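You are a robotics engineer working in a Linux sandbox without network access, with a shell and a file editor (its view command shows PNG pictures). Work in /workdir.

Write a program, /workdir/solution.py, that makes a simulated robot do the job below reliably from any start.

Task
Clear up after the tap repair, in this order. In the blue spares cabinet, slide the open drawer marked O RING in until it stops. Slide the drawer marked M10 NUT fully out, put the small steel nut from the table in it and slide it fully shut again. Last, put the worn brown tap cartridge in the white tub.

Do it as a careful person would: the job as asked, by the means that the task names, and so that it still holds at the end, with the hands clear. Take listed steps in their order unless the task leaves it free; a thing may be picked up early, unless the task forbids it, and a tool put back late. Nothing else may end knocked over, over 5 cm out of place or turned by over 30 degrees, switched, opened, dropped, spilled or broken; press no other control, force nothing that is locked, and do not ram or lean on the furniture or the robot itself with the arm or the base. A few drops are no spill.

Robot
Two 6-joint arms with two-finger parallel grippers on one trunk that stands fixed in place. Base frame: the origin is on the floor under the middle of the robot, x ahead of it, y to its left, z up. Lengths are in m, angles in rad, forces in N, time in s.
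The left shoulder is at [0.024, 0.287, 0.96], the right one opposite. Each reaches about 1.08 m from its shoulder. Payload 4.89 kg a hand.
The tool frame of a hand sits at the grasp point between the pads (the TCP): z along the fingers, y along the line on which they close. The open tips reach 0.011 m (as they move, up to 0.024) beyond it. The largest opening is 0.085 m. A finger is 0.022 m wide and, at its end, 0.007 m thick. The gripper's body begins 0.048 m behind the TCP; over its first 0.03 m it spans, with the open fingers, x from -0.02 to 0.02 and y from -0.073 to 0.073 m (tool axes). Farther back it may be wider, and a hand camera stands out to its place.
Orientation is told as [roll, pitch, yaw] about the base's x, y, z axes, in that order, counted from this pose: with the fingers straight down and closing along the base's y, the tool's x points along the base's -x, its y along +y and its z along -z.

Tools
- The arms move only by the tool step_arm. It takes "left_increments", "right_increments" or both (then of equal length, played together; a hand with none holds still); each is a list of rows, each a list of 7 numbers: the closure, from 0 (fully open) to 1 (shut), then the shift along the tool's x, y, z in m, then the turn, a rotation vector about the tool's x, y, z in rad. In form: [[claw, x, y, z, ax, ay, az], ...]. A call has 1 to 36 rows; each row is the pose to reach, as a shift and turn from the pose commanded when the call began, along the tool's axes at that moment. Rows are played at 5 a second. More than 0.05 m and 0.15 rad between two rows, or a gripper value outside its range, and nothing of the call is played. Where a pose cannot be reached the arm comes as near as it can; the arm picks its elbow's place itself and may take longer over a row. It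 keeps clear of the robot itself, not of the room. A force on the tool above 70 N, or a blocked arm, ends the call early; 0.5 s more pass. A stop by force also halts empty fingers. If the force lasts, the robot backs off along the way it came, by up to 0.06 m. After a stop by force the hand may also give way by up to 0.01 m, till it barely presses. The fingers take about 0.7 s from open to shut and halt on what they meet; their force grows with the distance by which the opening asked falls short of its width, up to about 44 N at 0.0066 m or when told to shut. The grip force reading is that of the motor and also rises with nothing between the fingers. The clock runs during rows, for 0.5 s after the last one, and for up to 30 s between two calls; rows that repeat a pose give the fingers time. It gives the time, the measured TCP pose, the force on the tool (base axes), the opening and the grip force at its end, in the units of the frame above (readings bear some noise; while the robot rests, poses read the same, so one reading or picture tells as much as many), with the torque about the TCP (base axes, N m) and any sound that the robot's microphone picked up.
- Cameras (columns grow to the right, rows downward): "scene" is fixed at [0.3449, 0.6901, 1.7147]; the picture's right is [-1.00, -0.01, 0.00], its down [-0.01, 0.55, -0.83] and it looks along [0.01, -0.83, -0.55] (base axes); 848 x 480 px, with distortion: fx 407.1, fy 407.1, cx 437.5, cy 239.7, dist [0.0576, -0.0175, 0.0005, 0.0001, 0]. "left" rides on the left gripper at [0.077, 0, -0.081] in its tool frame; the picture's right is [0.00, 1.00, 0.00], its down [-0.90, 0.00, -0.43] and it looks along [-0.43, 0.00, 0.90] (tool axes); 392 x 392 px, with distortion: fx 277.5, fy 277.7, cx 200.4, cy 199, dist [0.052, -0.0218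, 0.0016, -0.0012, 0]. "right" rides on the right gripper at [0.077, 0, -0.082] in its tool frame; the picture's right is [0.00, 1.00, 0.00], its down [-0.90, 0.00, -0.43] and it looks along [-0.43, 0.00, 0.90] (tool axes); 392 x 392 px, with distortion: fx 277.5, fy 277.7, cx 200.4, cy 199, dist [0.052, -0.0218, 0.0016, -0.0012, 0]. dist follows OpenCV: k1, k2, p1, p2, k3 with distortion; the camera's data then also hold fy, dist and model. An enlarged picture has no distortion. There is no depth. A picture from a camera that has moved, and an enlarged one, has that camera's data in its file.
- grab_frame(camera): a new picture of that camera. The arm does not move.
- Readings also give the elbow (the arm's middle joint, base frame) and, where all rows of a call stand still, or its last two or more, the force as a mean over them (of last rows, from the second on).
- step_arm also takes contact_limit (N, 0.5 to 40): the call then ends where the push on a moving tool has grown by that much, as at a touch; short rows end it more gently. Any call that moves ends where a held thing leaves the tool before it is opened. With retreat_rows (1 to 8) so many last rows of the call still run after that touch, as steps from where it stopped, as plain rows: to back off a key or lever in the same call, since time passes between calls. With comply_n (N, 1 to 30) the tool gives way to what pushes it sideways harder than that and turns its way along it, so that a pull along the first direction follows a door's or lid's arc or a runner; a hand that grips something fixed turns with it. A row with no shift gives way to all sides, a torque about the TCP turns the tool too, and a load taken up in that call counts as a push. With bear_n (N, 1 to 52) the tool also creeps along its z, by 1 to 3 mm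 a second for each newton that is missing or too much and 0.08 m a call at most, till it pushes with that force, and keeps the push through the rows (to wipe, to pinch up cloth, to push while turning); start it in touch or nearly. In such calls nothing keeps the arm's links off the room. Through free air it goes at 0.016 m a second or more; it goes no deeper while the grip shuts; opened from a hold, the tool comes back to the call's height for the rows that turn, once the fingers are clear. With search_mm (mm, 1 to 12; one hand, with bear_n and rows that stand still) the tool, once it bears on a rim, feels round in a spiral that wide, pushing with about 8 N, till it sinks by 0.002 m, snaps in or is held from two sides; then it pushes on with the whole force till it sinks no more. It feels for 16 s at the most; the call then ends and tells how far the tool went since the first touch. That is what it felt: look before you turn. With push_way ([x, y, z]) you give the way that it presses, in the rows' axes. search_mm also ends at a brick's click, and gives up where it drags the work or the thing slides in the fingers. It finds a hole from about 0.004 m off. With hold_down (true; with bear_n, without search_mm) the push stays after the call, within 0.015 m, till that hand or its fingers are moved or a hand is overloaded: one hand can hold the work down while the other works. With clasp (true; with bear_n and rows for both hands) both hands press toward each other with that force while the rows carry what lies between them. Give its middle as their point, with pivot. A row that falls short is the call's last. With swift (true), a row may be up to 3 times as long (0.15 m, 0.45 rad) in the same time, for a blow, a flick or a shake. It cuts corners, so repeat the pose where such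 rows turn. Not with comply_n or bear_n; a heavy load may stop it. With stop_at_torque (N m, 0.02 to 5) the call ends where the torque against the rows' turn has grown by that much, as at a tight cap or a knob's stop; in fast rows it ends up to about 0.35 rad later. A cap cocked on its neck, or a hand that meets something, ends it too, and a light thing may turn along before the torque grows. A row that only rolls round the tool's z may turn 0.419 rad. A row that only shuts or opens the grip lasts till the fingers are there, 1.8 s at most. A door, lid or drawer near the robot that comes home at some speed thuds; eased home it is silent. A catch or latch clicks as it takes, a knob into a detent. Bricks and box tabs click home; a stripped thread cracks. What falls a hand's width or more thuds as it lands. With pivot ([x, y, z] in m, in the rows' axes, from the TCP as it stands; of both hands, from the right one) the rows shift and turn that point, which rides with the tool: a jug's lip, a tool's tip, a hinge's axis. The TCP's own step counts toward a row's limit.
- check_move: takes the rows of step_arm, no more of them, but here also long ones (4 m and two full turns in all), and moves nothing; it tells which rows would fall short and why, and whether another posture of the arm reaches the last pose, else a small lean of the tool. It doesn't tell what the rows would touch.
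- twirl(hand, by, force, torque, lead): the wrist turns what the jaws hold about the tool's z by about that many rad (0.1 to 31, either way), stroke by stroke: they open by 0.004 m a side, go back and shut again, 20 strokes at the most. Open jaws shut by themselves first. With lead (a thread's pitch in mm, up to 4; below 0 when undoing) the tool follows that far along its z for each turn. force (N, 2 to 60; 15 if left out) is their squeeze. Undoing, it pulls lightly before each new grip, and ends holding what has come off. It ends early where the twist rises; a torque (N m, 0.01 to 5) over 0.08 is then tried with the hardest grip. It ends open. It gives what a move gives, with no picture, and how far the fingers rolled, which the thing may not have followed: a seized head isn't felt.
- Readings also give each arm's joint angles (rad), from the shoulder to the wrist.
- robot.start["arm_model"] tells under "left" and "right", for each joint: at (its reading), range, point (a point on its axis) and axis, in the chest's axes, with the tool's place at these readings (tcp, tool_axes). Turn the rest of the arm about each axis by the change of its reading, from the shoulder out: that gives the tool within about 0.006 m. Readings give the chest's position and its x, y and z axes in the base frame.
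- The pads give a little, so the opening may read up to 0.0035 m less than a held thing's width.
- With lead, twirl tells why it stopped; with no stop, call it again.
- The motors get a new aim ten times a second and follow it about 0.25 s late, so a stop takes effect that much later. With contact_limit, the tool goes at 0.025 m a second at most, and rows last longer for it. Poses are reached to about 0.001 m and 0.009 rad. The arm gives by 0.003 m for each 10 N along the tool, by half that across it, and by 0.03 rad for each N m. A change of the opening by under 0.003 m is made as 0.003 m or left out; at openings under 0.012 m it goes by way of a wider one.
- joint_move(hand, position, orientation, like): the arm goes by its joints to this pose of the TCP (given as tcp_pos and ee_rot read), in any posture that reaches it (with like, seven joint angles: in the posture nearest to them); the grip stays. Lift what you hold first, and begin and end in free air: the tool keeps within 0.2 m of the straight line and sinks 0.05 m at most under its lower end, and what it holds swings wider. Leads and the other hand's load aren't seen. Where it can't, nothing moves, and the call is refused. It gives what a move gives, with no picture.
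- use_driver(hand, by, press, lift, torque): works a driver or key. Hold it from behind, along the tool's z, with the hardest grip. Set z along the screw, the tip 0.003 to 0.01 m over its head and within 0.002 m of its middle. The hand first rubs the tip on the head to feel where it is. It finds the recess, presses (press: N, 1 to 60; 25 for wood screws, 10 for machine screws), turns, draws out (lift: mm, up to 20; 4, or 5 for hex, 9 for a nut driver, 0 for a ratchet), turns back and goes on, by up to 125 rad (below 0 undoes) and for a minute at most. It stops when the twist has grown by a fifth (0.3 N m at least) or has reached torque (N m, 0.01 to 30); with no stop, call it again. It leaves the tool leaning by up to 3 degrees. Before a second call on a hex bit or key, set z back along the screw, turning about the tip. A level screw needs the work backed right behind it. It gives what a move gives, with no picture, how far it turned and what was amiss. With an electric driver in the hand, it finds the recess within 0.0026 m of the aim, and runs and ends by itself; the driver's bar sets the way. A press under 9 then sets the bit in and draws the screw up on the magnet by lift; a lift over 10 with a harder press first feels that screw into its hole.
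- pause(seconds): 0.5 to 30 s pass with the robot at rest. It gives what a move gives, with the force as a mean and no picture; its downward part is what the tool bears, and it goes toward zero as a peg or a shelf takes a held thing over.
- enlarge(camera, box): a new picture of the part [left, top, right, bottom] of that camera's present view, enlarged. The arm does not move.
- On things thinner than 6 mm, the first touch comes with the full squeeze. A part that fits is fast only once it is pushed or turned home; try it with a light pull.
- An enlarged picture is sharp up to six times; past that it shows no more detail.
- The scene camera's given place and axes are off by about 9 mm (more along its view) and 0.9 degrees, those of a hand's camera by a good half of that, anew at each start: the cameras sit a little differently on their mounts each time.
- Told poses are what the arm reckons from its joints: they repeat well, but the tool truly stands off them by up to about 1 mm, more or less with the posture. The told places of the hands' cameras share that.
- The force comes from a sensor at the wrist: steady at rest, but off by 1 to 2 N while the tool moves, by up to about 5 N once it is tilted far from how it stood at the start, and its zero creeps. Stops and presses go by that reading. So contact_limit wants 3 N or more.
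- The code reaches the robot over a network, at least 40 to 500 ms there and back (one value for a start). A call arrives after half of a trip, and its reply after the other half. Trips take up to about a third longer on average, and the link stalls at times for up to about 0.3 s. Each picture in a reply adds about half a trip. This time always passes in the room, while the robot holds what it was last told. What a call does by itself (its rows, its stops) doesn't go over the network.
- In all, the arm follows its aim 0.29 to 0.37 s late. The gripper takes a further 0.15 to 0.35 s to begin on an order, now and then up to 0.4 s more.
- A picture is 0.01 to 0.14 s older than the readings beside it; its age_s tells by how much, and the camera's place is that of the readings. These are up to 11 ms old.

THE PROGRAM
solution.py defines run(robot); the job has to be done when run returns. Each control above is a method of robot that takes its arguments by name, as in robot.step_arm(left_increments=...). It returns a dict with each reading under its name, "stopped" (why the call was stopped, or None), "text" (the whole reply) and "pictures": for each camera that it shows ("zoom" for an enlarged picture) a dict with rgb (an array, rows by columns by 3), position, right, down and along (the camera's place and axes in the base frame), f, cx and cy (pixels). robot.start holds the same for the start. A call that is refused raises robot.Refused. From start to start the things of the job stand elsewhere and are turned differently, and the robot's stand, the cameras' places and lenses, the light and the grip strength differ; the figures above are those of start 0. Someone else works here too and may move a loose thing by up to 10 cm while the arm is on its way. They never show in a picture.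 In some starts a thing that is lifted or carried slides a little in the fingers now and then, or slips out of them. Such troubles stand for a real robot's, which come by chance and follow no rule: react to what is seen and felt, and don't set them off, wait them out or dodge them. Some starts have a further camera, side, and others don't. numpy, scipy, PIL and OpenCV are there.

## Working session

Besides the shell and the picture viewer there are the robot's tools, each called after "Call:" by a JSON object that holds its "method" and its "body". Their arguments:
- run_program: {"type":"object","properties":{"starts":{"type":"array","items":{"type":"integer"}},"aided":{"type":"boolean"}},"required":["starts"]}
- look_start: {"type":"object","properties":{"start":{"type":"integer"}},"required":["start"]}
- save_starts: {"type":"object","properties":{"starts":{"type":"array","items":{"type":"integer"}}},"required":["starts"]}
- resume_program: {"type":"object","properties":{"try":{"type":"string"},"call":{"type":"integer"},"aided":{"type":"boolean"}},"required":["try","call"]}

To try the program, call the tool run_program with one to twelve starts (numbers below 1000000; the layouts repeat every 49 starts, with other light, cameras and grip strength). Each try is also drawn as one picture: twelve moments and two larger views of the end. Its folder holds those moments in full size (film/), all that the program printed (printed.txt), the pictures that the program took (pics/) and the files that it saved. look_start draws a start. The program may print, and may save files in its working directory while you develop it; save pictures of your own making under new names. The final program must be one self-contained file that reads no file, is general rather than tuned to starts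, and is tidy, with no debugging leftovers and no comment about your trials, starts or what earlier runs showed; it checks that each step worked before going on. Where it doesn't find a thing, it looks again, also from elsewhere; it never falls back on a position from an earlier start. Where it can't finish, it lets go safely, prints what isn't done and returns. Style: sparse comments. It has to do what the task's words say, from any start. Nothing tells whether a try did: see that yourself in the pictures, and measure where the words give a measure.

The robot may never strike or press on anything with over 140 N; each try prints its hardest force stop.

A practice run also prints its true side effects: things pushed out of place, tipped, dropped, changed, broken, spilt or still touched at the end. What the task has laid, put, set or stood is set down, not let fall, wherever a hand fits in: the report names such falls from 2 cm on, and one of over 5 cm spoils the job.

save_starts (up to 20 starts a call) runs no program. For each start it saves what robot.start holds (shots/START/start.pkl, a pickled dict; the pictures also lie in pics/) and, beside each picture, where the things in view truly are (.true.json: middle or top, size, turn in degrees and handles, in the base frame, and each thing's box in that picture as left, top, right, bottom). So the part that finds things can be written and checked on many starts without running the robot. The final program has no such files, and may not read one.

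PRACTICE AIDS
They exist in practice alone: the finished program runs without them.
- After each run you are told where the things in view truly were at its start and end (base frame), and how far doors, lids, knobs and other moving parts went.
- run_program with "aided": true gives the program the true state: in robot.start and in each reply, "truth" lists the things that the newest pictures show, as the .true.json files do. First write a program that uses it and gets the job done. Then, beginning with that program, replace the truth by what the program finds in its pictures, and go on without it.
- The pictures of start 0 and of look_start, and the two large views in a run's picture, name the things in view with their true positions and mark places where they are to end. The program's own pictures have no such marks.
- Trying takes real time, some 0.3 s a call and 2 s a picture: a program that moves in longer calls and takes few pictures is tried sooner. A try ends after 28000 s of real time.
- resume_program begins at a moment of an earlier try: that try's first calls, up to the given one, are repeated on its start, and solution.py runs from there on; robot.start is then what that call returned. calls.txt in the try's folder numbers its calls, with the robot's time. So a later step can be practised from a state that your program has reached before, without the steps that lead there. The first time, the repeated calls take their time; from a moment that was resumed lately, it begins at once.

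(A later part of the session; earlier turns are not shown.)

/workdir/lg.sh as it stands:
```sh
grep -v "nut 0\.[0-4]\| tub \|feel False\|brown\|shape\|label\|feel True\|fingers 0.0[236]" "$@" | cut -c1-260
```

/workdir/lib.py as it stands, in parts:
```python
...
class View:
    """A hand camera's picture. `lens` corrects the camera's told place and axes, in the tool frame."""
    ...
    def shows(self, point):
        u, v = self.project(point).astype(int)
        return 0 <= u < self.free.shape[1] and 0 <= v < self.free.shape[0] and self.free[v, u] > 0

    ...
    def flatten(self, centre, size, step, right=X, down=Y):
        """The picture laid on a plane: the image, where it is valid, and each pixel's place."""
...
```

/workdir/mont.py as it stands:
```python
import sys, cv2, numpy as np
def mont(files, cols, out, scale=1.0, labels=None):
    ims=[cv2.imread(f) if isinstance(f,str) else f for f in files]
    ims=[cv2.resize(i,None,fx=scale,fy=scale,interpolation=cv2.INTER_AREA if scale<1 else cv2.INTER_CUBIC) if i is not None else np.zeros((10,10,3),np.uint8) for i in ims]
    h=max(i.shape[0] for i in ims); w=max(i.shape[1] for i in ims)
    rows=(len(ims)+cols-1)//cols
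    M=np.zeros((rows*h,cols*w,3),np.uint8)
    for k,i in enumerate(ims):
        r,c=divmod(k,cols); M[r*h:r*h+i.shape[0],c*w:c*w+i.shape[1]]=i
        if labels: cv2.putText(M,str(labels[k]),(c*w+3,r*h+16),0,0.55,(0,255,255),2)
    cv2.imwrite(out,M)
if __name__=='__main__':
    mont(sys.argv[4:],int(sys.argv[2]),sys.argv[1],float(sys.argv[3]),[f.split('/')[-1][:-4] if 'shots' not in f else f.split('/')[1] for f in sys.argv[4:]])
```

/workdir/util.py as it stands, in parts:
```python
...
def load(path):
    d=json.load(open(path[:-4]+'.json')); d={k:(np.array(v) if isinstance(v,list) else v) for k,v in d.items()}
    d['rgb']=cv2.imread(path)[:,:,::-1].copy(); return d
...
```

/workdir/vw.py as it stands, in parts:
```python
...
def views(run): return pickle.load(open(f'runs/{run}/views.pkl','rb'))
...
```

Call:
{"method": "run_program", "body": {"starts": [102,103,110,113,114,130,135,143,144]}}

```text
start 102: the program ran to its end; ended at 271 s after 137 calls; force stops 0; side effects: none; picture: runs/010_start102/film.png
truly, at the start (base frame, m): O ring drawer middle [0.499, 0.15, 1.133], slid to 0.12 (shut 0.0, open 0.12); M10 nut drawer middle [0.619, 0.02, 1.224], slid to 0.0 (shut 0.0, open 0.12); steel nut middle [0.33, 0.232, 0.882], turned -68.0 degrees; worn tap cartridge middle [0.254, -0.028, 0.891], turned -93.0 degrees; food tub middle [0.387, -0.089, 0.912], turned 9.0 degrees; gland nut drawer middle [0.619, -0.11, 1.224], slid to 0.0 (shut 0.0, open 0.12); spray rose drawer middle [0.619, -0.11, 1.315], slid to 0.0 (shut 0.0, open 0.12); drain seal drawer middle [0.619, -0.11, 1.133], slid to 0.0 (shut 0.0, open 0.12); table foot drawer middle [0.619, -0.11, 1.406], slid to 0.0 (shut 0.0, open 0.12); table foot middle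 [0.666, -0.079, 1.397], turned -90.0 degrees; 13 A fuse drawer middle [0.619, 0.28, 1.406], slid to 0.0 (shut 0.0, open 0.12); wall plug drawer middle [0.619, 0.15, 1.406], slid to 0.0 (shut 0.0, open 0.12); rinse jet drawer middle [0.619, 0.02, 1.315], slid to 0.0 (shut 0.0, open 0.12); fibre washer drawer middle [0.619, 0.02, 1.133], slid to 0.0 (shut 0.0, open 0.12); cold cartridge drawer middle [0.619, 0.28, 1.315], slid to 0.0 (shut 0.0, open 0.12); wash jet drawer middle [0.619, 0.15, 1.315], slid to 0.0 (shut 0.0, open 0.12)
truly, at the end (base frame, m): O ring drawer middle [0.619, 0.15, 1.133], slid to -0.0 (shut 0.0, open 0.12); M10 nut drawer middle [0.619, 0.02, 1.224], slid to -0.0 (shut 0.0, open 0.12); steel nut middle [0.64, 0.02, 1.206], turned -78.0 degrees; worn tap cartridge middle [0.386, -0.086, 0.895], turned -54.0 degrees; food tub middle [0.387, -0.089, 0.912], turned 9.0 degrees; M8 nut drawer middle [0.619, 0.15, 1.224], slid to 0.0 (shut 0.0, open 0.12); O ring seal middle [0.616, 0.15, 1.114], turned -141.0 degrees; adjustable spanner middle [0.4, 0.3, 0.888], turned -96.0 degrees; wash jet drawer middle [0.619, 0.15, 1.315], slid to 0.0 (shut 0.0, open 0.12); fibre washer drawer middle [0.619, 0.02, 1.133], slid to 0.0 (shut 0.0, open 0.12); M6 nut drawer middle [0.619, 0.28, 1.224], slid to 0.0 (shut 0.0, open 0.12); hose washer drawer middle [0.619, 0.28, 1.133], slid to 0.0 (shut 0.0, open 0.12); rinse jet drawer middle [0.619, 0.02, 1.315], slid to 0.0 (shut 0.0, open 0.12); cold cartridge drawer middle [0.619, 0.28, 1.315], slid to 0.0 (shut 0.0, open 0.12); cross screwdriver middle [0.29, 0.37, 0.895], turned -82.0 degrees; wall plug drawer middle [0.619, 0.15, 1.406], slid to 0.0 (shut 0.0, open 0.12)
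truly, parts that move: O ring drawer slides from 0 (shut) to 120 (open) mm: 120 at the start, -0 to 120 on the way, -0 at the end; M10 nut drawer slides from 0 (shut) to 120 (open) mm: 0 at the start, 0 to 120 on the way, -0 at the end; gland nut drawer slides from 0 (shut) to 120 (open) mm: 0 at the start, 0 to 0 on the way, 0 at the end; spray rose drawer slides from 0 (shut) to 120 (open) mm: 0 at the start, 0 to 0 on the way, 0 at the end; drain seal drawer slides from 0 (shut) to 120 (open) mm: 0 at the start, 0 to 0 on the way, 0 at the end; table foot drawer slides from 0 (shut) to 120 (open) mm: 0 at the start, 0 to 0 on the way, 0 at the end; 13 A fuse drawer slides from 0 (shut) to 120 (open) mm: 0 at the start, 0 to 0 on the way, 0 at the end; wall plug drawer slides from 0 (shut) to 120 (open) mm: 0 at the start, 0 to 0 on the way, 0 at the end
Trying again: the fingers didn't close on the nut

start 103: the program ran to its end; ended at 187 s after 99 calls; force stops 0; side effects: none; picture: runs/010_start103/film.png
truly, at the start (base frame, m): O ring drawer middle [0.449, 0.15, 1.133], slid to 0.12 (shut 0.0, open 0.12); M10 nut drawer middle [0.569, 0.02, 1.224], slid to 0.0 (shut 0.0, open 0.12); steel nut middle [0.367, 0.173, 0.882], turned -107.0 degrees; worn tap cartridge middle [0.273, 0.063, 0.891], turned 13.0 degrees; food tub middle [0.268, -0.094, 0.912], turned 52.0 degrees; gland nut drawer middle [0.569, -0.11, 1.224], slid to 0.0 (shut 0.0, open 0.12); spray rose drawer middle [0.569, -0.11, 1.315], slid to 0.0 (shut 0.0, open 0.12); drain seal drawer middle [0.569, -0.11, 1.133], slid to 0.0 (shut 0.0, open 0.12); wall plug drawer middle [0.569, 0.15, 1.406], slid to 0.0 (shut 0.0, open 0.12); table foot drawer middle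 [0.569, -0.11, 1.406], slid to 0.0 (shut 0.0, open 0.12); 13 A fuse drawer middle [0.569, 0.28, 1.406], slid to 0.0 (shut 0.0, open 0.12); wash jet drawer middle [0.569, 0.15, 1.315], slid to 0.0 (shut 0.0, open 0.12); cold cartridge drawer middle [0.569, 0.28, 1.315], slid to 0.0 (shut 0.0, open 0.12); rack clip drawer middle [0.569, 0.02, 1.406], slid to 0.0 (shut 0.0, open 0.12); cold tap cartridge middle [0.585, 0.251, 1.306], turned 0.0 degrees; rinse jet drawer middle [0.569, 0.02, 1.315], slid to 0.0 (shut 0.0, open 0.12)
truly, at the end (base frame, m): O ring drawer middle [0.569, 0.15, 1.133], slid to -0.0 (shut 0.0, open 0.12); M10 nut drawer middle [0.569, 0.02, 1.224], slid to -0.0 (shut 0.0, open 0.12); worn tap cartridge middle [0.269, -0.097, 0.895], turned -31.0 degrees; food tub middle [0.268, -0.094, 0.912], turned 52.0 degrees; O ring seal middle [0.562, 0.181, 1.114], turned -144.0 degrees; M8 nut drawer middle [0.569, 0.15, 1.224], slid to 0.0 (shut 0.0, open 0.12); adjustable spanner middle [0.35, 0.3, 0.888], turned -96.0 degrees; wash jet drawer middle [0.569, 0.15, 1.315], slid to 0.0 (shut 0.0, open 0.12); fibre washer drawer middle [0.569, 0.02, 1.133], slid to 0.0 (shut 0.0, open 0.12); M6 nut drawer middle [0.569, 0.28, 1.224], slid to 0.0 (shut 0.0, open 0.12); hose washer drawer middle [0.569, 0.28, 1.133], slid to 0.0 (shut 0.0, open 0.12); rinse jet drawer middle [0.569, 0.02, 1.315], slid to 0.0 (shut 0.0, open 0.12); O ring seal middle [0.615, 0.177, 1.114], turned -8.0 degrees; cold cartridge drawer middle [0.569, 0.28, 1.315], slid to 0.0 (shut 0.0, open 0.12); cross screwdriver middle [0.24, 0.37, 0.895], turned -82.0 degrees; table foot drawer middle [0.569, -0.11, 1.406], slid to 0.0 (shut 0.0, open 0.12)
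truly, parts that move: O ring drawer slides from 0 (shut) to 120 (open) mm: 120 at the start, -0 to 120 on the way, -0 at the end; M10 nut drawer slides from 0 (shut) to 120 (open) mm: 0 at the start, 0 to 120 on the way, -0 at the end; gland nut drawer slides from 0 (shut) to 120 (open) mm: 0 at the start, 0 to 0 on the way, 0 at the end; spray rose drawer slides from 0 (shut) to 120 (open) mm: 0 at the start, 0 to 0 on the way, 0 at the end; drain seal drawer slides from 0 (shut) to 120 (open) mm: 0 at the start, 0 to 0 on the way, 0 at the end; wall plug drawer slides from 0 (shut) to 120 (open) mm: 0 at the start, 0 to 0 on the way, 0 at the end; table foot drawer slides from 0 (shut) to 120 (open) mm: 0 at the start, 0 to 0 on the way, 0 at the end; 13 A fuse drawer slides from 0 (shut) to 120 (open) mm: 0 at the start, 0 to 0 on the way, 0 at the end

start 110: the program ran to its end; ended at 176 s after 98 calls; force stops 0; side effects: none; picture: runs/010_start110/film.png
truly, at the start (base frame, m): O ring drawer middle [0.549, 0.2, 1.133], slid to 0.12 (shut 0.0, open 0.12); M10 nut drawer middle [0.669, 0.07, 1.224], slid to 0.0 (shut 0.0, open 0.12); worn tap cartridge middle [0.419, 0.173, 0.891], turned 98.0 degrees; food tub middle [0.341, -0.048, 0.912], turned 1.0 degrees; gland nut drawer middle [0.669, -0.06, 1.224], slid to 0.0 (shut 0.0, open 0.12); spray rose drawer middle [0.669, -0.06, 1.315], slid to 0.0 (shut 0.0, open 0.12); drain seal drawer middle [0.669, -0.06, 1.133], slid to 0.0 (shut 0.0, open 0.12); table foot drawer middle [0.669, -0.06, 1.406], slid to 0.0 (shut 0.0, open 0.12); wall plug drawer middle [0.669, 0.2, 1.406], slid to 0.0 (shut 0.0, open 0.12); rack clip drawer middle [0.669, 0.07, 1.406], slid to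 0.0 (shut 0.0, open 0.12); 13 A fuse drawer middle [0.669, 0.33, 1.406], slid to 0.0 (shut 0.0, open 0.12); wash jet drawer middle [0.669, 0.2, 1.315], slid to 0.0 (shut 0.0, open 0.12); M10 nut middle [0.715, 0.043, 1.207], turned -120.0 degrees; rinse jet drawer middle [0.669, 0.07, 1.315], slid to 0.0 (shut 0.0, open 0.12); cold cartridge drawer middle [0.669, 0.33, 1.315], slid to 0.0 (shut 0.0, open 0.12); fibre washer drawer middle [0.669, 0.07, 1.133], slid to 0.0 (shut 0.0, open 0.12)
truly, at the end (base frame, m): O ring drawer middle [0.669, 0.2, 1.133], slid to -0.0 (shut 0.0, open 0.12); M10 nut drawer middle [0.669, 0.07, 1.224], slid to -0.0 (shut 0.0, open 0.12); worn tap cartridge middle [0.341, -0.045, 0.895], turned 113.0 degrees; food tub middle [0.341, -0.048, 0.912], turned 1.0 degrees; M8 nut drawer middle [0.669, 0.2, 1.224], slid to 0.0 (shut 0.0, open 0.12); fibre washer drawer middle [0.669, 0.07, 1.133], slid to 0.0 (shut 0.0, open 0.12); wash jet drawer middle [0.669, 0.2, 1.315], slid to 0.0 (shut 0.0, open 0.12); rinse jet drawer middle [0.669, 0.07, 1.315], slid to 0.0 (shut 0.0, open 0.12); adjustable spanner middle [0.45, 0.35, 0.888], turned -96.0 degrees; M6 nut drawer middle [0.669, 0.33, 1.224], slid to 0.0 (shut 0.0, open 0.12); hose washer drawer middle [0.669, 0.33, 1.133], slid to 0.0 (shut 0.0, open 0.12); gland nut drawer middle [0.669, -0.06, 1.224], slid to 0.0 (shut 0.0, open 0.12); drain seal drawer middle [0.669, -0.06, 1.133], slid to 0.0 (shut 0.0, open 0.12); cold cartridge drawer middle [0.669, 0.33, 1.315], slid to 0.0 (shut 0.0, open 0.12); wall plug drawer middle [0.669, 0.2, 1.406], slid to 0.0 (shut 0.0, open 0.12); rack clip drawer middle [0.669, 0.07, 1.406], slid to 0.0 (shut 0.0, open 0.12)
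truly, parts that move: O ring drawer slides from 0 (shut) to 120 (open) mm: 120 at the start, -0 to 120 on the way, -0 at the end; M10 nut drawer slides from 0 (shut) to 120 (open) mm: 0 at the start, 0 to 120 on the way, -0 at the end; gland nut drawer slides from 0 (shut) to 120 (open) mm: 0 at the start, 0 to 0 on the way, 0 at the end; spray rose drawer slides from 0 (shut) to 120 (open) mm: 0 at the start, 0 to 0 on the way, 0 at the end; drain seal drawer slides from 0 (shut) to 120 (open) mm: 0 at the start, 0 to 0 on the way, 0 at the end; table foot drawer slides from 0 (shut) to 120 (open) mm: 0 at the start, 0 to 0 on the way, 0 at the end; wall plug drawer slides from 0 (shut) to 120 (open) mm: 0 at the start, 0 to 0 on the way, 0 at the end; rack clip drawer slides from 0 (shut) to 120 (open) mm: 0 at the start, 0 to 0 on the way, 0 at the end

start 113: the program ran to its end; ended at 230 s after 118 calls; force stops 0; side effects: none; picture: runs/010_start113/film.png
truly, at the start (base frame, m): O ring drawer middle [0.449, 0.15, 1.133], slid to 0.12 (shut 0.0, open 0.12); M10 nut drawer middle [0.569, 0.02, 1.224], slid to 0.0 (shut 0.0, open 0.12); worn tap cartridge middle [0.206, 0.137, 0.891], turned 40.0 degrees; food tub middle [0.34, -0.059, 0.912], turned 95.0 degrees; gland nut drawer middle [0.569, -0.11, 1.224], slid to 0.0 (shut 0.0, open 0.12); spray rose drawer middle [0.569, -0.11, 1.315], slid to 0.0 (shut 0.0, open 0.12); drain seal drawer middle [0.569, -0.11, 1.133], slid to 0.0 (shut 0.0, open 0.12); table foot drawer middle [0.569, -0.11, 1.406], slid to 0.0 (shut 0.0, open 0.12); wall plug drawer middle [0.569, 0.15, 1.406], slid to 0.0 (shut 0.0, open 0.12); 13 A fuse drawer middle [0.569, 0.28, 1.406], slid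 to 0.0 (shut 0.0, open 0.12); table foot middle [0.616, -0.079, 1.397], turned -90.0 degrees; wash jet drawer middle [0.569, 0.15, 1.315], slid to 0.0 (shut 0.0, open 0.12); cold cartridge drawer middle [0.569, 0.28, 1.315], slid to 0.0 (shut 0.0, open 0.12); rack clip drawer middle [0.569, 0.02, 1.406], slid to 0.0 (shut 0.0, open 0.12); cold tap cartridge middle [0.585, 0.251, 1.306], turned 0.0 degrees; rinse jet drawer middle [0.569, 0.02, 1.315], slid to 0.0 (shut 0.0, open 0.12)
truly, at the end (base frame, m): O ring drawer middle [0.569, 0.15, 1.133], slid to -0.0 (shut 0.0, open 0.12); M10 nut drawer middle [0.569, 0.02, 1.224], slid to -0.0 (shut 0.0, open 0.12); worn tap cartridge middle [0.338, -0.059, 0.895], turned 10.0 degrees; food tub middle [0.34, -0.059, 0.912], turned 94.0 degrees; M8 nut drawer middle [0.569, 0.15, 1.224], slid to 0.0 (shut 0.0, open 0.12); O ring seal middle [0.566, 0.15, 1.114], turned -141.0 degrees; adjustable spanner middle [0.35, 0.3, 0.888], turned -96.0 degrees; wash jet drawer middle [0.569, 0.15, 1.315], slid to 0.0 (shut 0.0, open 0.12); fibre washer drawer middle [0.569, 0.02, 1.133], slid to 0.0 (shut 0.0, open 0.12); M6 nut drawer middle [0.569, 0.28, 1.224], slid to 0.0 (shut 0.0, open 0.12); hose washer drawer middle [0.569, 0.28, 1.133], slid to 0.0 (shut 0.0, open 0.12); O ring seal middle [0.612, 0.12, 1.114], turned -121.0 degrees; rinse jet drawer middle [0.569, 0.02, 1.315], slid to 0.0 (shut 0.0, open 0.12); cold cartridge drawer middle [0.569, 0.28, 1.315], slid to 0.0 (shut 0.0, open 0.12); cross screwdriver middle [0.24, 0.37, 0.895], turned -82.0 degrees; table foot drawer middle [0.569, -0.11, 1.406], slid to 0.0 (shut 0.0, open 0.12)
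truly, parts that move: O ring drawer slides from 0 (shut) to 120 (open) mm: 120 at the start, -0 to 120 on the way, -0 at the end; M10 nut drawer slides from 0 (shut) to 120 (open) mm: 0 at the start, 0 to 120 on the way, -0 at the end; gland nut drawer slides from 0 (shut) to 120 (open) mm: 0 at the start, 0 to 0 on the way, 0 at the end; spray rose drawer slides from 0 (shut) to 120 (open) mm: 0 at the start, 0 to 0 on the way, 0 at the end; drain seal drawer slides from 0 (shut) to 120 (open) mm: 0 at the start, 0 to 0 on the way, 0 at the end; table foot drawer slides from 0 (shut) to 120 (open) mm: 0 at the start, 0 to 0 on the way, 0 at the end; wall plug drawer slides from 0 (shut) to 120 (open) mm: 0 at the start, 0 to 0 on the way, 0 at the end; 13 A fuse drawer slides from 0 (shut) to 120 (open) mm: 0 at the start, 0 to 0 on the way, 0 at the end
Trying again: the fingers didn't close on the nut

start 114: the program ran to its end; ended at 267 s after 118 calls; force stops 0; side effects: none; picture: runs/010_start114/film.png
truly, at the start (base frame, m): O ring drawer middle [0.499, 0.15, 1.133], slid to 0.12 (shut 0.0, open 0.12); M10 nut drawer middle [0.619, 0.02, 1.224], slid to 0.0 (shut 0.0, open 0.12); steel nut middle [0.39, 0.102, 0.882], turned -54.0 degrees; worn tap cartridge middle [0.289, 0.055, 0.891], turned 3.0 degrees; food tub middle [0.333, -0.076, 0.912], turned -18.0 degrees; gland nut drawer middle [0.619, -0.11, 1.224], slid to 0.0 (shut 0.0, open 0.12); spray rose drawer middle [0.619, -0.11, 1.315], slid to 0.0 (shut 0.0, open 0.12); drain seal drawer middle [0.619, -0.11, 1.133], slid to 0.0 (shut 0.0, open 0.12); table foot drawer middle [0.619, -0.11, 1.406], slid to 0.0 (shut 0.0, open 0.12); wall plug drawer middle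 [0.619, 0.15, 1.406], slid to 0.0 (shut 0.0, open 0.12); 13 A fuse drawer middle [0.619, 0.28, 1.406], slid to 0.0 (shut 0.0, open 0.12); wash jet drawer middle [0.619, 0.15, 1.315], slid to 0.0 (shut 0.0, open 0.12); rack clip drawer middle [0.619, 0.02, 1.406], slid to 0.0 (shut 0.0, open 0.12); rinse jet middle [0.663, -0.007, 1.304], turned -84.0 degrees; cold cartridge drawer middle [0.619, 0.28, 1.315], slid to 0.0 (shut 0.0, open 0.12); rinse jet drawer middle [0.619, 0.02, 1.315], slid to 0.0 (shut 0.0, open 0.12)
truly, at the end (base frame, m): O ring drawer middle [0.619, 0.15, 1.133], slid to -0.0 (shut 0.0, open 0.12); M10 nut drawer middle [0.619, 0.02, 1.224], slid to -0.0 (shut 0.0, open 0.12); worn tap cartridge middle [0.331, -0.078, 0.895], turned 33.0 degrees; food tub middle [0.333, -0.076, 0.912], turned -18.0 degrees; M8 nut drawer middle [0.619, 0.15, 1.224], slid to 0.0 (shut 0.0, open 0.12); adjustable spanner middle [0.4, 0.3, 0.888], turned -96.0 degrees; wash jet drawer middle [0.619, 0.15, 1.315], slid to 0.0 (shut 0.0, open 0.12); M6 nut drawer middle [0.619, 0.28, 1.224], slid to 0.0 (shut 0.0, open 0.12); hose washer drawer middle [0.619, 0.28, 1.133], slid to 0.0 (shut 0.0, open 0.12); fibre washer drawer middle [0.619, 0.02, 1.133], slid to 0.0 (shut 0.0, open 0.12); cold cartridge drawer middle [0.619, 0.28, 1.315], slid to 0.0 (shut 0.0, open 0.12); rinse jet drawer middle [0.619, 0.02, 1.315], slid to 0.0 (shut 0.0, open 0.12); cold tap cartridge middle [0.635, 0.251, 1.306], turned 0.0 degrees; cross screwdriver middle [0.29, 0.37, 0.895], turned -82.0 degrees; wall plug drawer middle [0.619, 0.15, 1.406], slid to 0.0 (shut 0.0, open 0.12); 13 A fuse drawer middle [0.619, 0.28, 1.406], slid to 0.0 (shut 0.0, open 0.12)
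truly, parts that move: O ring drawer slides from 0 (shut) to 120 (open) mm: 120 at the start, -0 to 120 on the way, -0 at the end; M10 nut drawer slides from 0 (shut) to 120 (open) mm: 0 at the start, 0 to 120 on the way, -0 at the end; gland nut drawer slides from 0 (shut) to 120 (open) mm: 0 at the start, 0 to 0 on the way, 0 at the end; spray rose drawer slides from 0 (shut) to 120 (open) mm: 0 at the start, 0 to 0 on the way, 0 at the end; drain seal drawer slides from 0 (shut) to 120 (open) mm: 0 at the start, 0 to 0 on the way, 0 at the end; table foot drawer slides from 0 (shut) to 120 (open) mm: 0 at the start, 0 to 0 on the way, 0 at the end; wall plug drawer slides from 0 (shut) to 120 (open) mm: 0 at the start, 0 to 0 on the way, 0 at the end; 13 A fuse drawer slides from 0 (shut) to 120 (open) mm: 0 at the start, 0 to 0 on the way, 0 at the end

start 130: the program ran to its end; ended at 256 s after 207 calls; force stops 0; side effects: none; picture: runs/010_start130/film.png
truly, at the start (base frame, m): O ring drawer middle [0.499, 0.2, 1.133], slid to 0.12 (shut 0.0, open 0.12); M10 nut drawer middle [0.619, 0.07, 1.224], slid to 0.0 (shut 0.0, open 0.12); steel nut middle [0.264, 0.137, 0.882], turned -38.0 degrees; worn tap cartridge middle [0.268, -0.022, 0.891], turned 119.0 degrees; food tub middle [0.39, -0.06, 0.912], turned -90.0 degrees; gland nut drawer middle [0.619, -0.06, 1.224], slid to 0.0 (shut 0.0, open 0.12); spray rose drawer middle [0.619, -0.06, 1.315], slid to 0.0 (shut 0.0, open 0.12); drain seal drawer middle [0.619, -0.06, 1.133], slid to 0.0 (shut 0.0, open 0.12); wall plug drawer middle [0.619, 0.2, 1.406], slid to 0.0 (shut 0.0, open 0.12); table foot drawer middle [0.619, -0.06, 1.406], slid to 0.0 (shut 0.0, open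 0.12); 13 A fuse drawer middle [0.619, 0.33, 1.406], slid to 0.0 (shut 0.0, open 0.12); rack clip drawer middle [0.619, 0.07, 1.406], slid to 0.0 (shut 0.0, open 0.12); wash jet drawer middle [0.619, 0.2, 1.315], slid to 0.0 (shut 0.0, open 0.12); table foot middle [0.666, -0.029, 1.397], turned -90.0 degrees; cold cartridge drawer middle [0.619, 0.33, 1.315], slid to 0.0 (shut 0.0, open 0.12); rinse jet drawer middle [0.619, 0.07, 1.315], slid to 0.0 (shut 0.0, open 0.12)
truly, at the end (base frame, m): O ring drawer middle [0.619, 0.2, 1.133], slid to -0.0 (shut 0.0, open 0.12); M10 nut drawer middle [0.619, 0.07, 1.224], slid to -0.0 (shut 0.0, open 0.12); steel nut middle [0.388, 0.198, 0.886], turned 84.0 degrees; worn tap cartridge middle [0.268, -0.022, 0.891], turned 119.0 degrees; food tub middle [0.39, -0.06, 0.912], turned -90.0 degrees; M8 nut drawer middle [0.619, 0.2, 1.224], slid to 0.0 (shut 0.0, open 0.12); fibre washer drawer middle [0.619, 0.07, 1.133], slid to 0.0 (shut 0.0, open 0.12); wash jet drawer middle [0.619, 0.2, 1.315], slid to 0.0 (shut 0.0, open 0.12); rinse jet drawer middle [0.619, 0.07, 1.315], slid to 0.0 (shut 0.0, open 0.12); adjustable spanner middle [0.4, 0.35, 0.888], turned -96.0 degrees; M6 nut drawer middle [0.619, 0.33, 1.224], slid to 0.0 (shut 0.0, open 0.12); hose washer drawer middle [0.619, 0.33, 1.133], slid to 0.0 (shut 0.0, open 0.12); O ring seal middle [0.665, 0.227, 1.114], turned -8.0 degrees; gland nut drawer middle [0.619, -0.06, 1.224], slid to 0.0 (shut 0.0, open 0.12); drain seal drawer middle [0.619, -0.06, 1.133], slid to 0.0 (shut 0.0, open 0.12); cold cartridge drawer middle [0.619, 0.33, 1.315], slid to 0.0 (shut 0.0, open 0.12)
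truly, parts that move: O ring drawer slides from 0 (shut) to 120 (open) mm: 120 at the start, -0 to 120 on the way, -0 at the end; M10 nut drawer slides from 0 (shut) to 120 (open) mm: 0 at the start, 0 to 120 on the way, -0 at the end; gland nut drawer slides from 0 (shut) to 120 (open) mm: 0 at the start, 0 to 0 on the way, 0 at the end; spray rose drawer slides from 0 (shut) to 120 (open) mm: 0 at the start, 0 to 0 on the way, 0 at the end; drain seal drawer slides from 0 (shut) to 120 (open) mm: 0 at the start, 0 to 0 on the way, 0 at the end; wall plug drawer slides from 0 (shut) to 120 (open) mm: 0 at the start, 0 to 0 on the way, 0 at the end; table foot drawer slides from 0 (shut) to 120 (open) mm: 0 at the start, 0 to 0 on the way, 0 at the end; 13 A fuse drawer slides from 0 (shut) to 120 (open) mm: 0 at the start, 0 to 0 on the way, 0 at the end
Trying again: it slipped out of the fingers
Trying again: the nut wasn't found with the drawer out
Stopped, because the nut wasn't found. Not done: putting the nut in the pulled-out M10 NUT drawer; shutting the M10 NUT drawer; putting the cartridge in the tub.

start 135: the program ran to its end; ended at 180 s after 97 calls; force stops 0; side effects: none; picture: runs/010_start135/film.png
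truly, at the start (base frame, m): O ring drawer middle [0.499, 0.1, 1.133], slid to 0.12 (shut 0.0, open 0.12); M10 nut drawer middle [0.619, -0.03, 1.224], slid to 0.0 (shut 0.0, open 0.12); steel nut middle [0.289, 0.066, 0.882], turned -6.0 degrees; worn tap cartridge middle [0.313, 0.167, 0.891], turned 128.0 degrees; food tub middle [0.382, -0.147, 0.912], turned -80.0 degrees; table foot drawer middle [0.619, -0.16, 1.406], slid to 0.0 (shut 0.0, open 0.12); 13 A fuse drawer middle [0.619, 0.23, 1.406], slid to 0.0 (shut 0.0, open 0.12); wall plug drawer middle [0.619, 0.1, 1.406], slid to 0.0 (shut 0.0, open 0.12); rack clip drawer middle [0.619, -0.03, 1.406], slid to 0.0 (shut 0.0, open 0.12); spray rose drawer middle [0.619, -0.16, 1.315], slid to 0.0 (shut 0.0, open 0.12); cold cartridge drawer middle [0.619, 0.23, 1.315], slid to 0.0 (shut 0.0, open 0.12); wash jet drawer middle [0.619, 0.1, 1.315], slid to 0.0 (shut 0.0, open 0.12); rinse jet drawer middle [0.619, -0.03, 1.315], slid to 0.0 (shut 0.0, open 0.12); cold tap cartridge middle [0.635, 0.201, 1.306], turned 0.0 degrees; 5 A fuse drawer middle [0.619, 0.36, 1.406], slid to 0.0 (shut 0.0, open 0.12); cold tap cartridge middle [0.637, 0.261, 1.306], turned 0.0 degrees
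truly, at the end (base frame, m): O ring drawer middle [0.619, 0.1, 1.133], slid to -0.0 (shut 0.0, open 0.12); M10 nut drawer middle [0.619, -0.03, 1.224], slid to -0.0 (shut 0.0, open 0.12); steel nut middle [0.636, -0.03, 1.206], turned 22.0 degrees; worn tap cartridge middle [0.381, -0.148, 0.895], turned 143.0 degrees; food tub middle [0.382, -0.147, 0.912], turned -80.0 degrees; M8 nut drawer middle [0.619, 0.1, 1.224], slid to 0.0 (shut 0.0, open 0.12); adjustable spanner middle [0.4, 0.25, 0.888], turned -96.0 degrees; M6 nut drawer middle [0.619, 0.23, 1.224], slid to 0.0 (shut 0.0, open 0.12); hose washer drawer middle [0.619, 0.23, 1.133], slid to 0.0 (shut 0.0, open 0.12); wash jet drawer middle [0.619, 0.1, 1.315], slid to 0.0 (shut 0.0, open 0.12); cross screwdriver middle [0.29, 0.32, 0.895], turned -82.0 degrees; cold cartridge drawer middle [0.619, 0.23, 1.315], slid to 0.0 (shut 0.0, open 0.12); fibre washer drawer middle [0.619, -0.03, 1.133], slid to 0.0 (shut 0.0, open 0.12); O ring seal middle [0.662, 0.07, 1.114], turned -121.0 degrees; M5 nut drawer middle [0.619, 0.36, 1.224], slid to 0.0 (shut 0.0, open 0.12); tap washer drawer middle [0.619, 0.36, 1.133], slid to 0.0 (shut 0.0, open 0.12)
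truly, parts that move: O ring drawer slides from 0 (shut) to 120 (open) mm: 120 at the start, -0 to 120 on the way, -0 at the end; M10 nut drawer slides from 0 (shut) to 120 (open) mm: 0 at the start, 0 to 120 on the way, -0 at the end; table foot drawer slides from 0 (shut) to 120 (open) mm: 0 at the start, 0 to 0 on the way, 0 at the end; 13 A fuse drawer slides from 0 (shut) to 120 (open) mm: 0 at the start, 0 to 0 on the way, 0 at the end; wall plug drawer slides from 0 (shut) to 120 (open) mm: 0 at the start, 0 to 0 on the way, 0 at the end; rack clip drawer slides from 0 (shut) to 120 (open) mm: 0 at the start, 0 to 0 on the way, 0 at the end; spray rose drawer slides from 0 (shut) to 120 (open) mm: 0 at the start, 0 to 0 on the way, 0 at the end; cold cartridge drawer slides from 0 (shut) to 120 (open) mm: 0 at the start, 0 to 0 on the way, 0 at the end

start 143: the program ran to its end; ended at 218 s after 118 calls; force stops 0; side effects: none; picture: runs/010_start143/film.png
truly, at the start (base frame, m): O ring drawer middle [0.499, 0.1, 1.133], slid to 0.12 (shut 0.0, open 0.12); M10 nut drawer middle [0.619, -0.03, 1.224], slid to 0.0 (shut 0.0, open 0.12); steel nut middle [0.292, 0.094, 0.882], turned 31.0 degrees; worn tap cartridge middle [0.262, 0.021, 0.891], turned 79.0 degrees; food tub middle [0.372, -0.08, 0.912], turned -95.0 degrees; wall plug drawer middle [0.619, 0.1, 1.406], slid to 0.0 (shut 0.0, open 0.12); table foot drawer middle [0.619, -0.16, 1.406], slid to 0.0 (shut 0.0, open 0.12); 13 A fuse drawer middle [0.619, 0.23, 1.406], slid to 0.0 (shut 0.0, open 0.12); rack clip drawer middle [0.619, -0.03, 1.406], slid to 0.0 (shut 0.0, open 0.12); wash jet drawer middle [0.619, 0.1, 1.315], slid to 0.0 (shut 0.0, open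 0.12); spray rose drawer middle [0.619, -0.16, 1.315], slid to 0.0 (shut 0.0, open 0.12); cold cartridge drawer middle [0.619, 0.23, 1.315], slid to 0.0 (shut 0.0, open 0.12); rinse jet drawer middle [0.619, -0.03, 1.315], slid to 0.0 (shut 0.0, open 0.12); cold tap cartridge middle [0.635, 0.201, 1.306], turned 0.0 degrees; wash jet middle [0.663, 0.133, 1.304], turned -66.0 degrees; 5 A fuse drawer middle [0.619, 0.36, 1.406], slid to 0.0 (shut 0.0, open 0.12)
truly, at the end (base frame, m): O ring drawer middle [0.619, 0.1, 1.133], slid to -0.0 (shut 0.0, open 0.12); M10 nut drawer middle [0.619, -0.03, 1.224], slid to -0.0 (shut 0.0, open 0.12); worn tap cartridge middle [0.369, -0.08, 0.895], turned 2.0 degrees; food tub middle [0.372, -0.08, 0.912], turned -95.0 degrees; O ring seal middle [0.612, 0.131, 1.114], turned -144.0 degrees; M8 nut drawer middle [0.619, 0.1, 1.224], slid to 0.0 (shut 0.0, open 0.12); adjustable spanner middle [0.4, 0.25, 0.888], turned -96.0 degrees; M6 nut drawer middle [0.619, 0.23, 1.224], slid to 0.0 (shut 0.0, open 0.12); hose washer drawer middle [0.619, 0.23, 1.133], slid to 0.0 (shut 0.0, open 0.12); wash jet drawer middle [0.619, 0.1, 1.315], slid to 0.0 (shut 0.0, open 0.12); cross screwdriver middle [0.29, 0.32, 0.895], turned -82.0 degrees; cold cartridge drawer middle [0.619, 0.23, 1.315], slid to 0.0 (shut 0.0, open 0.12); fibre washer drawer middle [0.619, -0.03, 1.133], slid to 0.0 (shut 0.0, open 0.12); O ring seal middle [0.665, 0.127, 1.114], turned -8.0 degrees; M5 nut drawer middle [0.619, 0.36, 1.224], slid to 0.0 (shut 0.0, open 0.12); tap washer drawer middle [0.619, 0.36, 1.133], slid to 0.0 (shut 0.0, open 0.12)
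truly, parts that move: O ring drawer slides from 0 (shut) to 120 (open) mm: 120 at the start, -0 to 120 on the way, -0 at the end; M10 nut drawer slides from 0 (shut) to 120 (open) mm: 0 at the start, 0 to 120 on the way, -0 at the end; wall plug drawer slides from 0 (shut) to 120 (open) mm: 0 at the start, 0 to 0 on the way, 0 at the end; table foot drawer slides from 0 (shut) to 120 (open) mm: 0 at the start, 0 to 0 on the way, 0 at the end; 13 A fuse drawer slides from 0 (shut) to 120 (open) mm: 0 at the start, 0 to 0 on the way, 0 at the end; rack clip drawer slides from 0 (shut) to 120 (open) mm: 0 at the start, 0 to 0 on the way, 0 at the end; wash jet drawer slides from 0 (shut) to 120 (open) mm: 0 at the start, 0 to 0 on the way, 0 at the end; spray rose drawer slides from 0 (shut) to 120 (open) mm: 0 at the start, 0 to 0 on the way, 0 at the end

start 144: the program ran to its end; ended at 216 s after 118 calls; force stops 0; side effects: none; picture: runs/010_start144/film.png
truly, at the start (base frame, m): O ring drawer middle [0.549, 0.15, 1.133], slid to 0.12 (shut 0.0, open 0.12); M10 nut drawer middle [0.669, 0.02, 1.224], slid to 0.0 (shut 0.0, open 0.12); steel nut middle [0.459, 0.157, 0.882], turned 75.0 degrees; worn tap cartridge middle [0.365, 0.069, 0.891], turned 13.0 degrees; food tub middle [0.377, -0.084, 0.912], turned 59.0 degrees; gland nut drawer middle [0.669, -0.11, 1.224], slid to 0.0 (shut 0.0, open 0.12); spray rose drawer middle [0.669, -0.11, 1.315], slid to 0.0 (shut 0.0, open 0.12); drain seal drawer middle [0.669, -0.11, 1.133], slid to 0.0 (shut 0.0, open 0.12); table foot drawer middle [0.669, -0.11, 1.406], slid to 0.0 (shut 0.0, open 0.12); wall plug drawer middle [0.669, 0.15, 1.406], slid to 0.0 (shut 0.0, open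 0.12); 13 A fuse drawer middle [0.669, 0.28, 1.406], slid to 0.0 (shut 0.0, open 0.12); rinse jet drawer middle [0.669, 0.02, 1.315], slid to 0.0 (shut 0.0, open 0.12); fibre washer drawer middle [0.669, 0.02, 1.133], slid to 0.0 (shut 0.0, open 0.12); wash jet drawer middle [0.669, 0.15, 1.315], slid to 0.0 (shut 0.0, open 0.12); rack clip drawer middle [0.669, 0.02, 1.406], slid to 0.0 (shut 0.0, open 0.12); cold cartridge drawer middle [0.669, 0.28, 1.315], slid to 0.0 (shut 0.0, open 0.12)
truly, at the end (base frame, m): O ring drawer middle [0.669, 0.15, 1.133], slid to -0.0 (shut 0.0, open 0.12); M10 nut drawer middle [0.669, 0.02, 1.224], slid to -0.0 (shut 0.0, open 0.12); worn tap cartridge middle [0.375, -0.083, 0.895], turned 14.0 degrees; food tub middle [0.377, -0.084, 0.912], turned 59.0 degrees; M8 nut drawer middle [0.669, 0.15, 1.224], slid to 0.0 (shut 0.0, open 0.12); wash jet drawer middle [0.669, 0.15, 1.315], slid to 0.0 (shut 0.0, open 0.12); adjustable spanner middle [0.45, 0.3, 0.888], turned -96.0 degrees; M6 nut drawer middle [0.669, 0.28, 1.224], slid to 0.0 (shut 0.0, open 0.12); hose washer drawer middle [0.669, 0.28, 1.133], slid to 0.0 (shut 0.0, open 0.12); fibre washer drawer middle [0.669, 0.02, 1.133], slid to 0.0 (shut 0.0, open 0.12); cold cartridge drawer middle [0.669, 0.28, 1.315], slid to 0.0 (shut 0.0, open 0.12); rinse jet drawer middle [0.669, 0.02, 1.315], slid to 0.0 (shut 0.0, open 0.12); cross screwdriver middle [0.34, 0.37, 0.895], turned -82.0 degrees; wall plug drawer middle [0.669, 0.15, 1.406], slid to 0.0 (shut 0.0, open 0.12); 13 A fuse drawer middle [0.669, 0.28, 1.406], slid to 0.0 (shut 0.0, open 0.12); rack clip drawer middle [0.669, 0.02, 1.406], slid to 0.0 (shut 0.0, open 0.12)
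truly, parts that move: O ring drawer slides from 0 (shut) to 120 (open) mm: 120 at the start, -0 to 120 on the way, -0 at the end; M10 nut drawer slides from 0 (shut) to 120 (open) mm: 0 at the start, 0 to 120 on the way, -0 at the end; gland nut drawer slides from 0 (shut) to 120 (open) mm: 0 at the start, 0 to 0 on the way, 0 at the end; spray rose drawer slides from 0 (shut) to 120 (open) mm: 0 at the start, 0 to 0 on the way, 0 at the end; drain seal drawer slides from 0 (shut) to 120 (open) mm: 0 at the start, 0 to 0 on the way, 0 at the end; table foot drawer slides from 0 (shut) to 120 (open) mm: 0 at the start, 0 to 0 on the way, 0 at the end; wall plug drawer slides from 0 (shut) to 120 (open) mm: 0 at the start, 0 to 0 on the way, 0 at the end; 13 A fuse drawer slides from 0 (shut) to 120 (open) mm: 0 at the start, 0 to 0 on the way, 0 at the end
```

```bash
cd /workdir; sh lg.sh runs/010_start130/log.txt | cut -c1-200 | head -70; echo; grep -B12 -A6 "didn't close" runs/010_start102/log.txt runs/010_start113/log.txt -h | grep -v " tub \|feel" | cut -c1-170
```

```text
cabinet [0.5606 0.069  1.2414] yaw 0.02 cells 8 lens [-0.001   0.0017  0.011  -0.0042 -0.0086  0.0059]
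[40] == shut None out {}
  #7 nut 0.77 [0.2646 0.137 ] 50
    ring 0.69
[46] choose [0.2646 0.137  0.9039] [ 0.  0. 50.] gap 0.028 cost 1.7 via 1
[46] == upright_with_drawer_out True out {}
[56] fingers 0.000 -> 0.032
[68] == pull_out None out {(0, 0): 0.12}
[68] no way to [0.4856 0.049  1.3414] [  0. -20. -80.]
[68] no way to [0.4856 0.089  1.3414] [  0. -20.  80.]
[68] no way to [0.4856 0.049  1.3414] [  0. -28. -80.]
[68] no way to [0.4856 0.089  1.3414] [  0. -28.  80.]
[74] choose [0.2646 0.137  0.9039] [  0.   0. -80.] gap 0.028 cost 2.6 via 3
  #10 nut 0.84 [0.2646 0.1368] 50
    ring 0.76
[79] choose [0.2646 0.1368 0.9039] [  0.   0. -90.] gap 0.028 cost 3.1 via 1
[90] descend 0.0
[93] fingers 0.000 -> 0.012
[95] choose [0.5111 0.069  1.2379] [  0. -18.   0.] gap 0.02 cost 17.4 via 3
[100] SLIP from [0.2643 0.1371 1.0034] [ -0.   0. -90.] at [0.3708 0.1984 1.0589] [  0. -18.  -1.] gap 0.0 stopped in row 17 (left hand): the held thing left the tool; the commanded pose is now the me
PRINT Trying again: it slipped out of the fingers
[115] no way to [0.4306 0.05   1.07  ] [ 0. -8. 80.]
[115] no way to [ 0.4306 -0.15    1.07  ] [ 0. -8. 80.]
[115] no way to [0.4306 0.05   1.07  ] [  0.  -8. -80.]
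[157] no way to [ 0.4206 -0.12    1.01  ] [  0. -25.   0.]
[175] == shut None out {}
PRINT Trying again: the nut wasn't found with the drawer out
PRINT Stopped, because the nut wasn't found. Not done: putting the nut in the pulled-out M10 NUT drawer; shutting the M10 NUT drawer; putting the cartridge in the tub.

[71] no way to [0.4862 0.0011 1.3411] [  0. -28. -80.]
[71] no way to [0.4862 0.0411 1.3411] [  0. -28.  80.]
[77] choose [0.3299 0.2329 0.9039] [  0.   0. -40.] gap 0.028 cost 1.4 via 3
  #10 nut 0.83 [0.3309 0.2327] 25
    ring 0.74
[83] choose [0.3309 0.2327 0.9039] [  0.   0. -40.] gap 0.028 cost 1.0 via 1
[94] descend -0.3
[98] fingers 0.000 -> 0.0
[99] fingers 0.028 -> 0.0282
PRINT Trying again: the fingers didn't close on the nut
  #13 nut 0.83 [0.2715 0.2634] 25
    ring 0.87
[108] choose [0.2715 0.2634 0.9039] [ 0.  0. 20.] gap 0.028 cost 1.0 via 1
--
[48] choose [0.3779 0.0799 0.906 ] [-16.  -3. -80.] gap 0.028 cost 30.5 via 1
[48] == upright_with_drawer_out False out {}
[48] choose [0.3782 0.0783 0.9039] [  0.   0. -80.] gap 0.028 cost 9.1 via 1
  #9 nut 0.85 [0.3778 0.0765] 40
    ring 0.77
[54] choose [0.3778 0.0765 0.9039] [  0.   0. -80.] gap 0.028 cost 10.1 via 1
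[66] descend -0.1
[69] fingers 0.000 -> 0.0
[71] fingers 0.028 -> 0.0281
PRINT Trying again: the fingers didn't close on the nut
  #12 nut 0.30 [0.328  0.2401] 35
  #13 nut 0.80 [0.322  0.1123] 40
    ring 0.69
[80] choose [0.322  0.1123 0.9039] [  0.   0. -20.] gap 0.028 cost 0.7 via 1
```

```bash
cd /workdir; cat > near.py <<'E'
import sys,pickle
from lib import *
from mont import mont
run=sys.argv[1]; at=np.array(eval(sys.argv[2])); size=float(sys.argv[3]); first=int(sys.argv[4]); n=int(sys.argv[5])
ims=[];lab=[]
for k,d in enumerate(pickle.load(open(f'runs/{run}/views.pkl','rb'))):
    v=View.__new__(View); v.__dict__.update(d)
    if k>=first and v.shows(at):
        im,_,_=v.flatten(at,size,size/240,-Y,-X); ims.append(im.clip(0,255).astype(np.uint8)[:,:,::-1].copy()); lab.append(f'#{k} f{v.focal[0]:.0f}')
mont(ims[:n],5,'v/a.png',1,lab[:n])
E
python3 near.py 010_start130 0.388,0.198,0.886 0.08 11 15; grep " nut " runs/010_start130/log.txt | awk '$3>0.4' | head -30
```

```text
  #7 nut 0.77 [0.2646 0.137 ] 50
  #10 nut 0.84 [0.2646 0.1368] 50
PRINT Trying again: the nut wasn't found with the drawer out
PRINT Stopped, because the nut wasn't found. Not done: putting the nut in the pulled-out M10 NUT drawer; shutting the M10 NUT drawer; putting the cartridge in the tub.
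```

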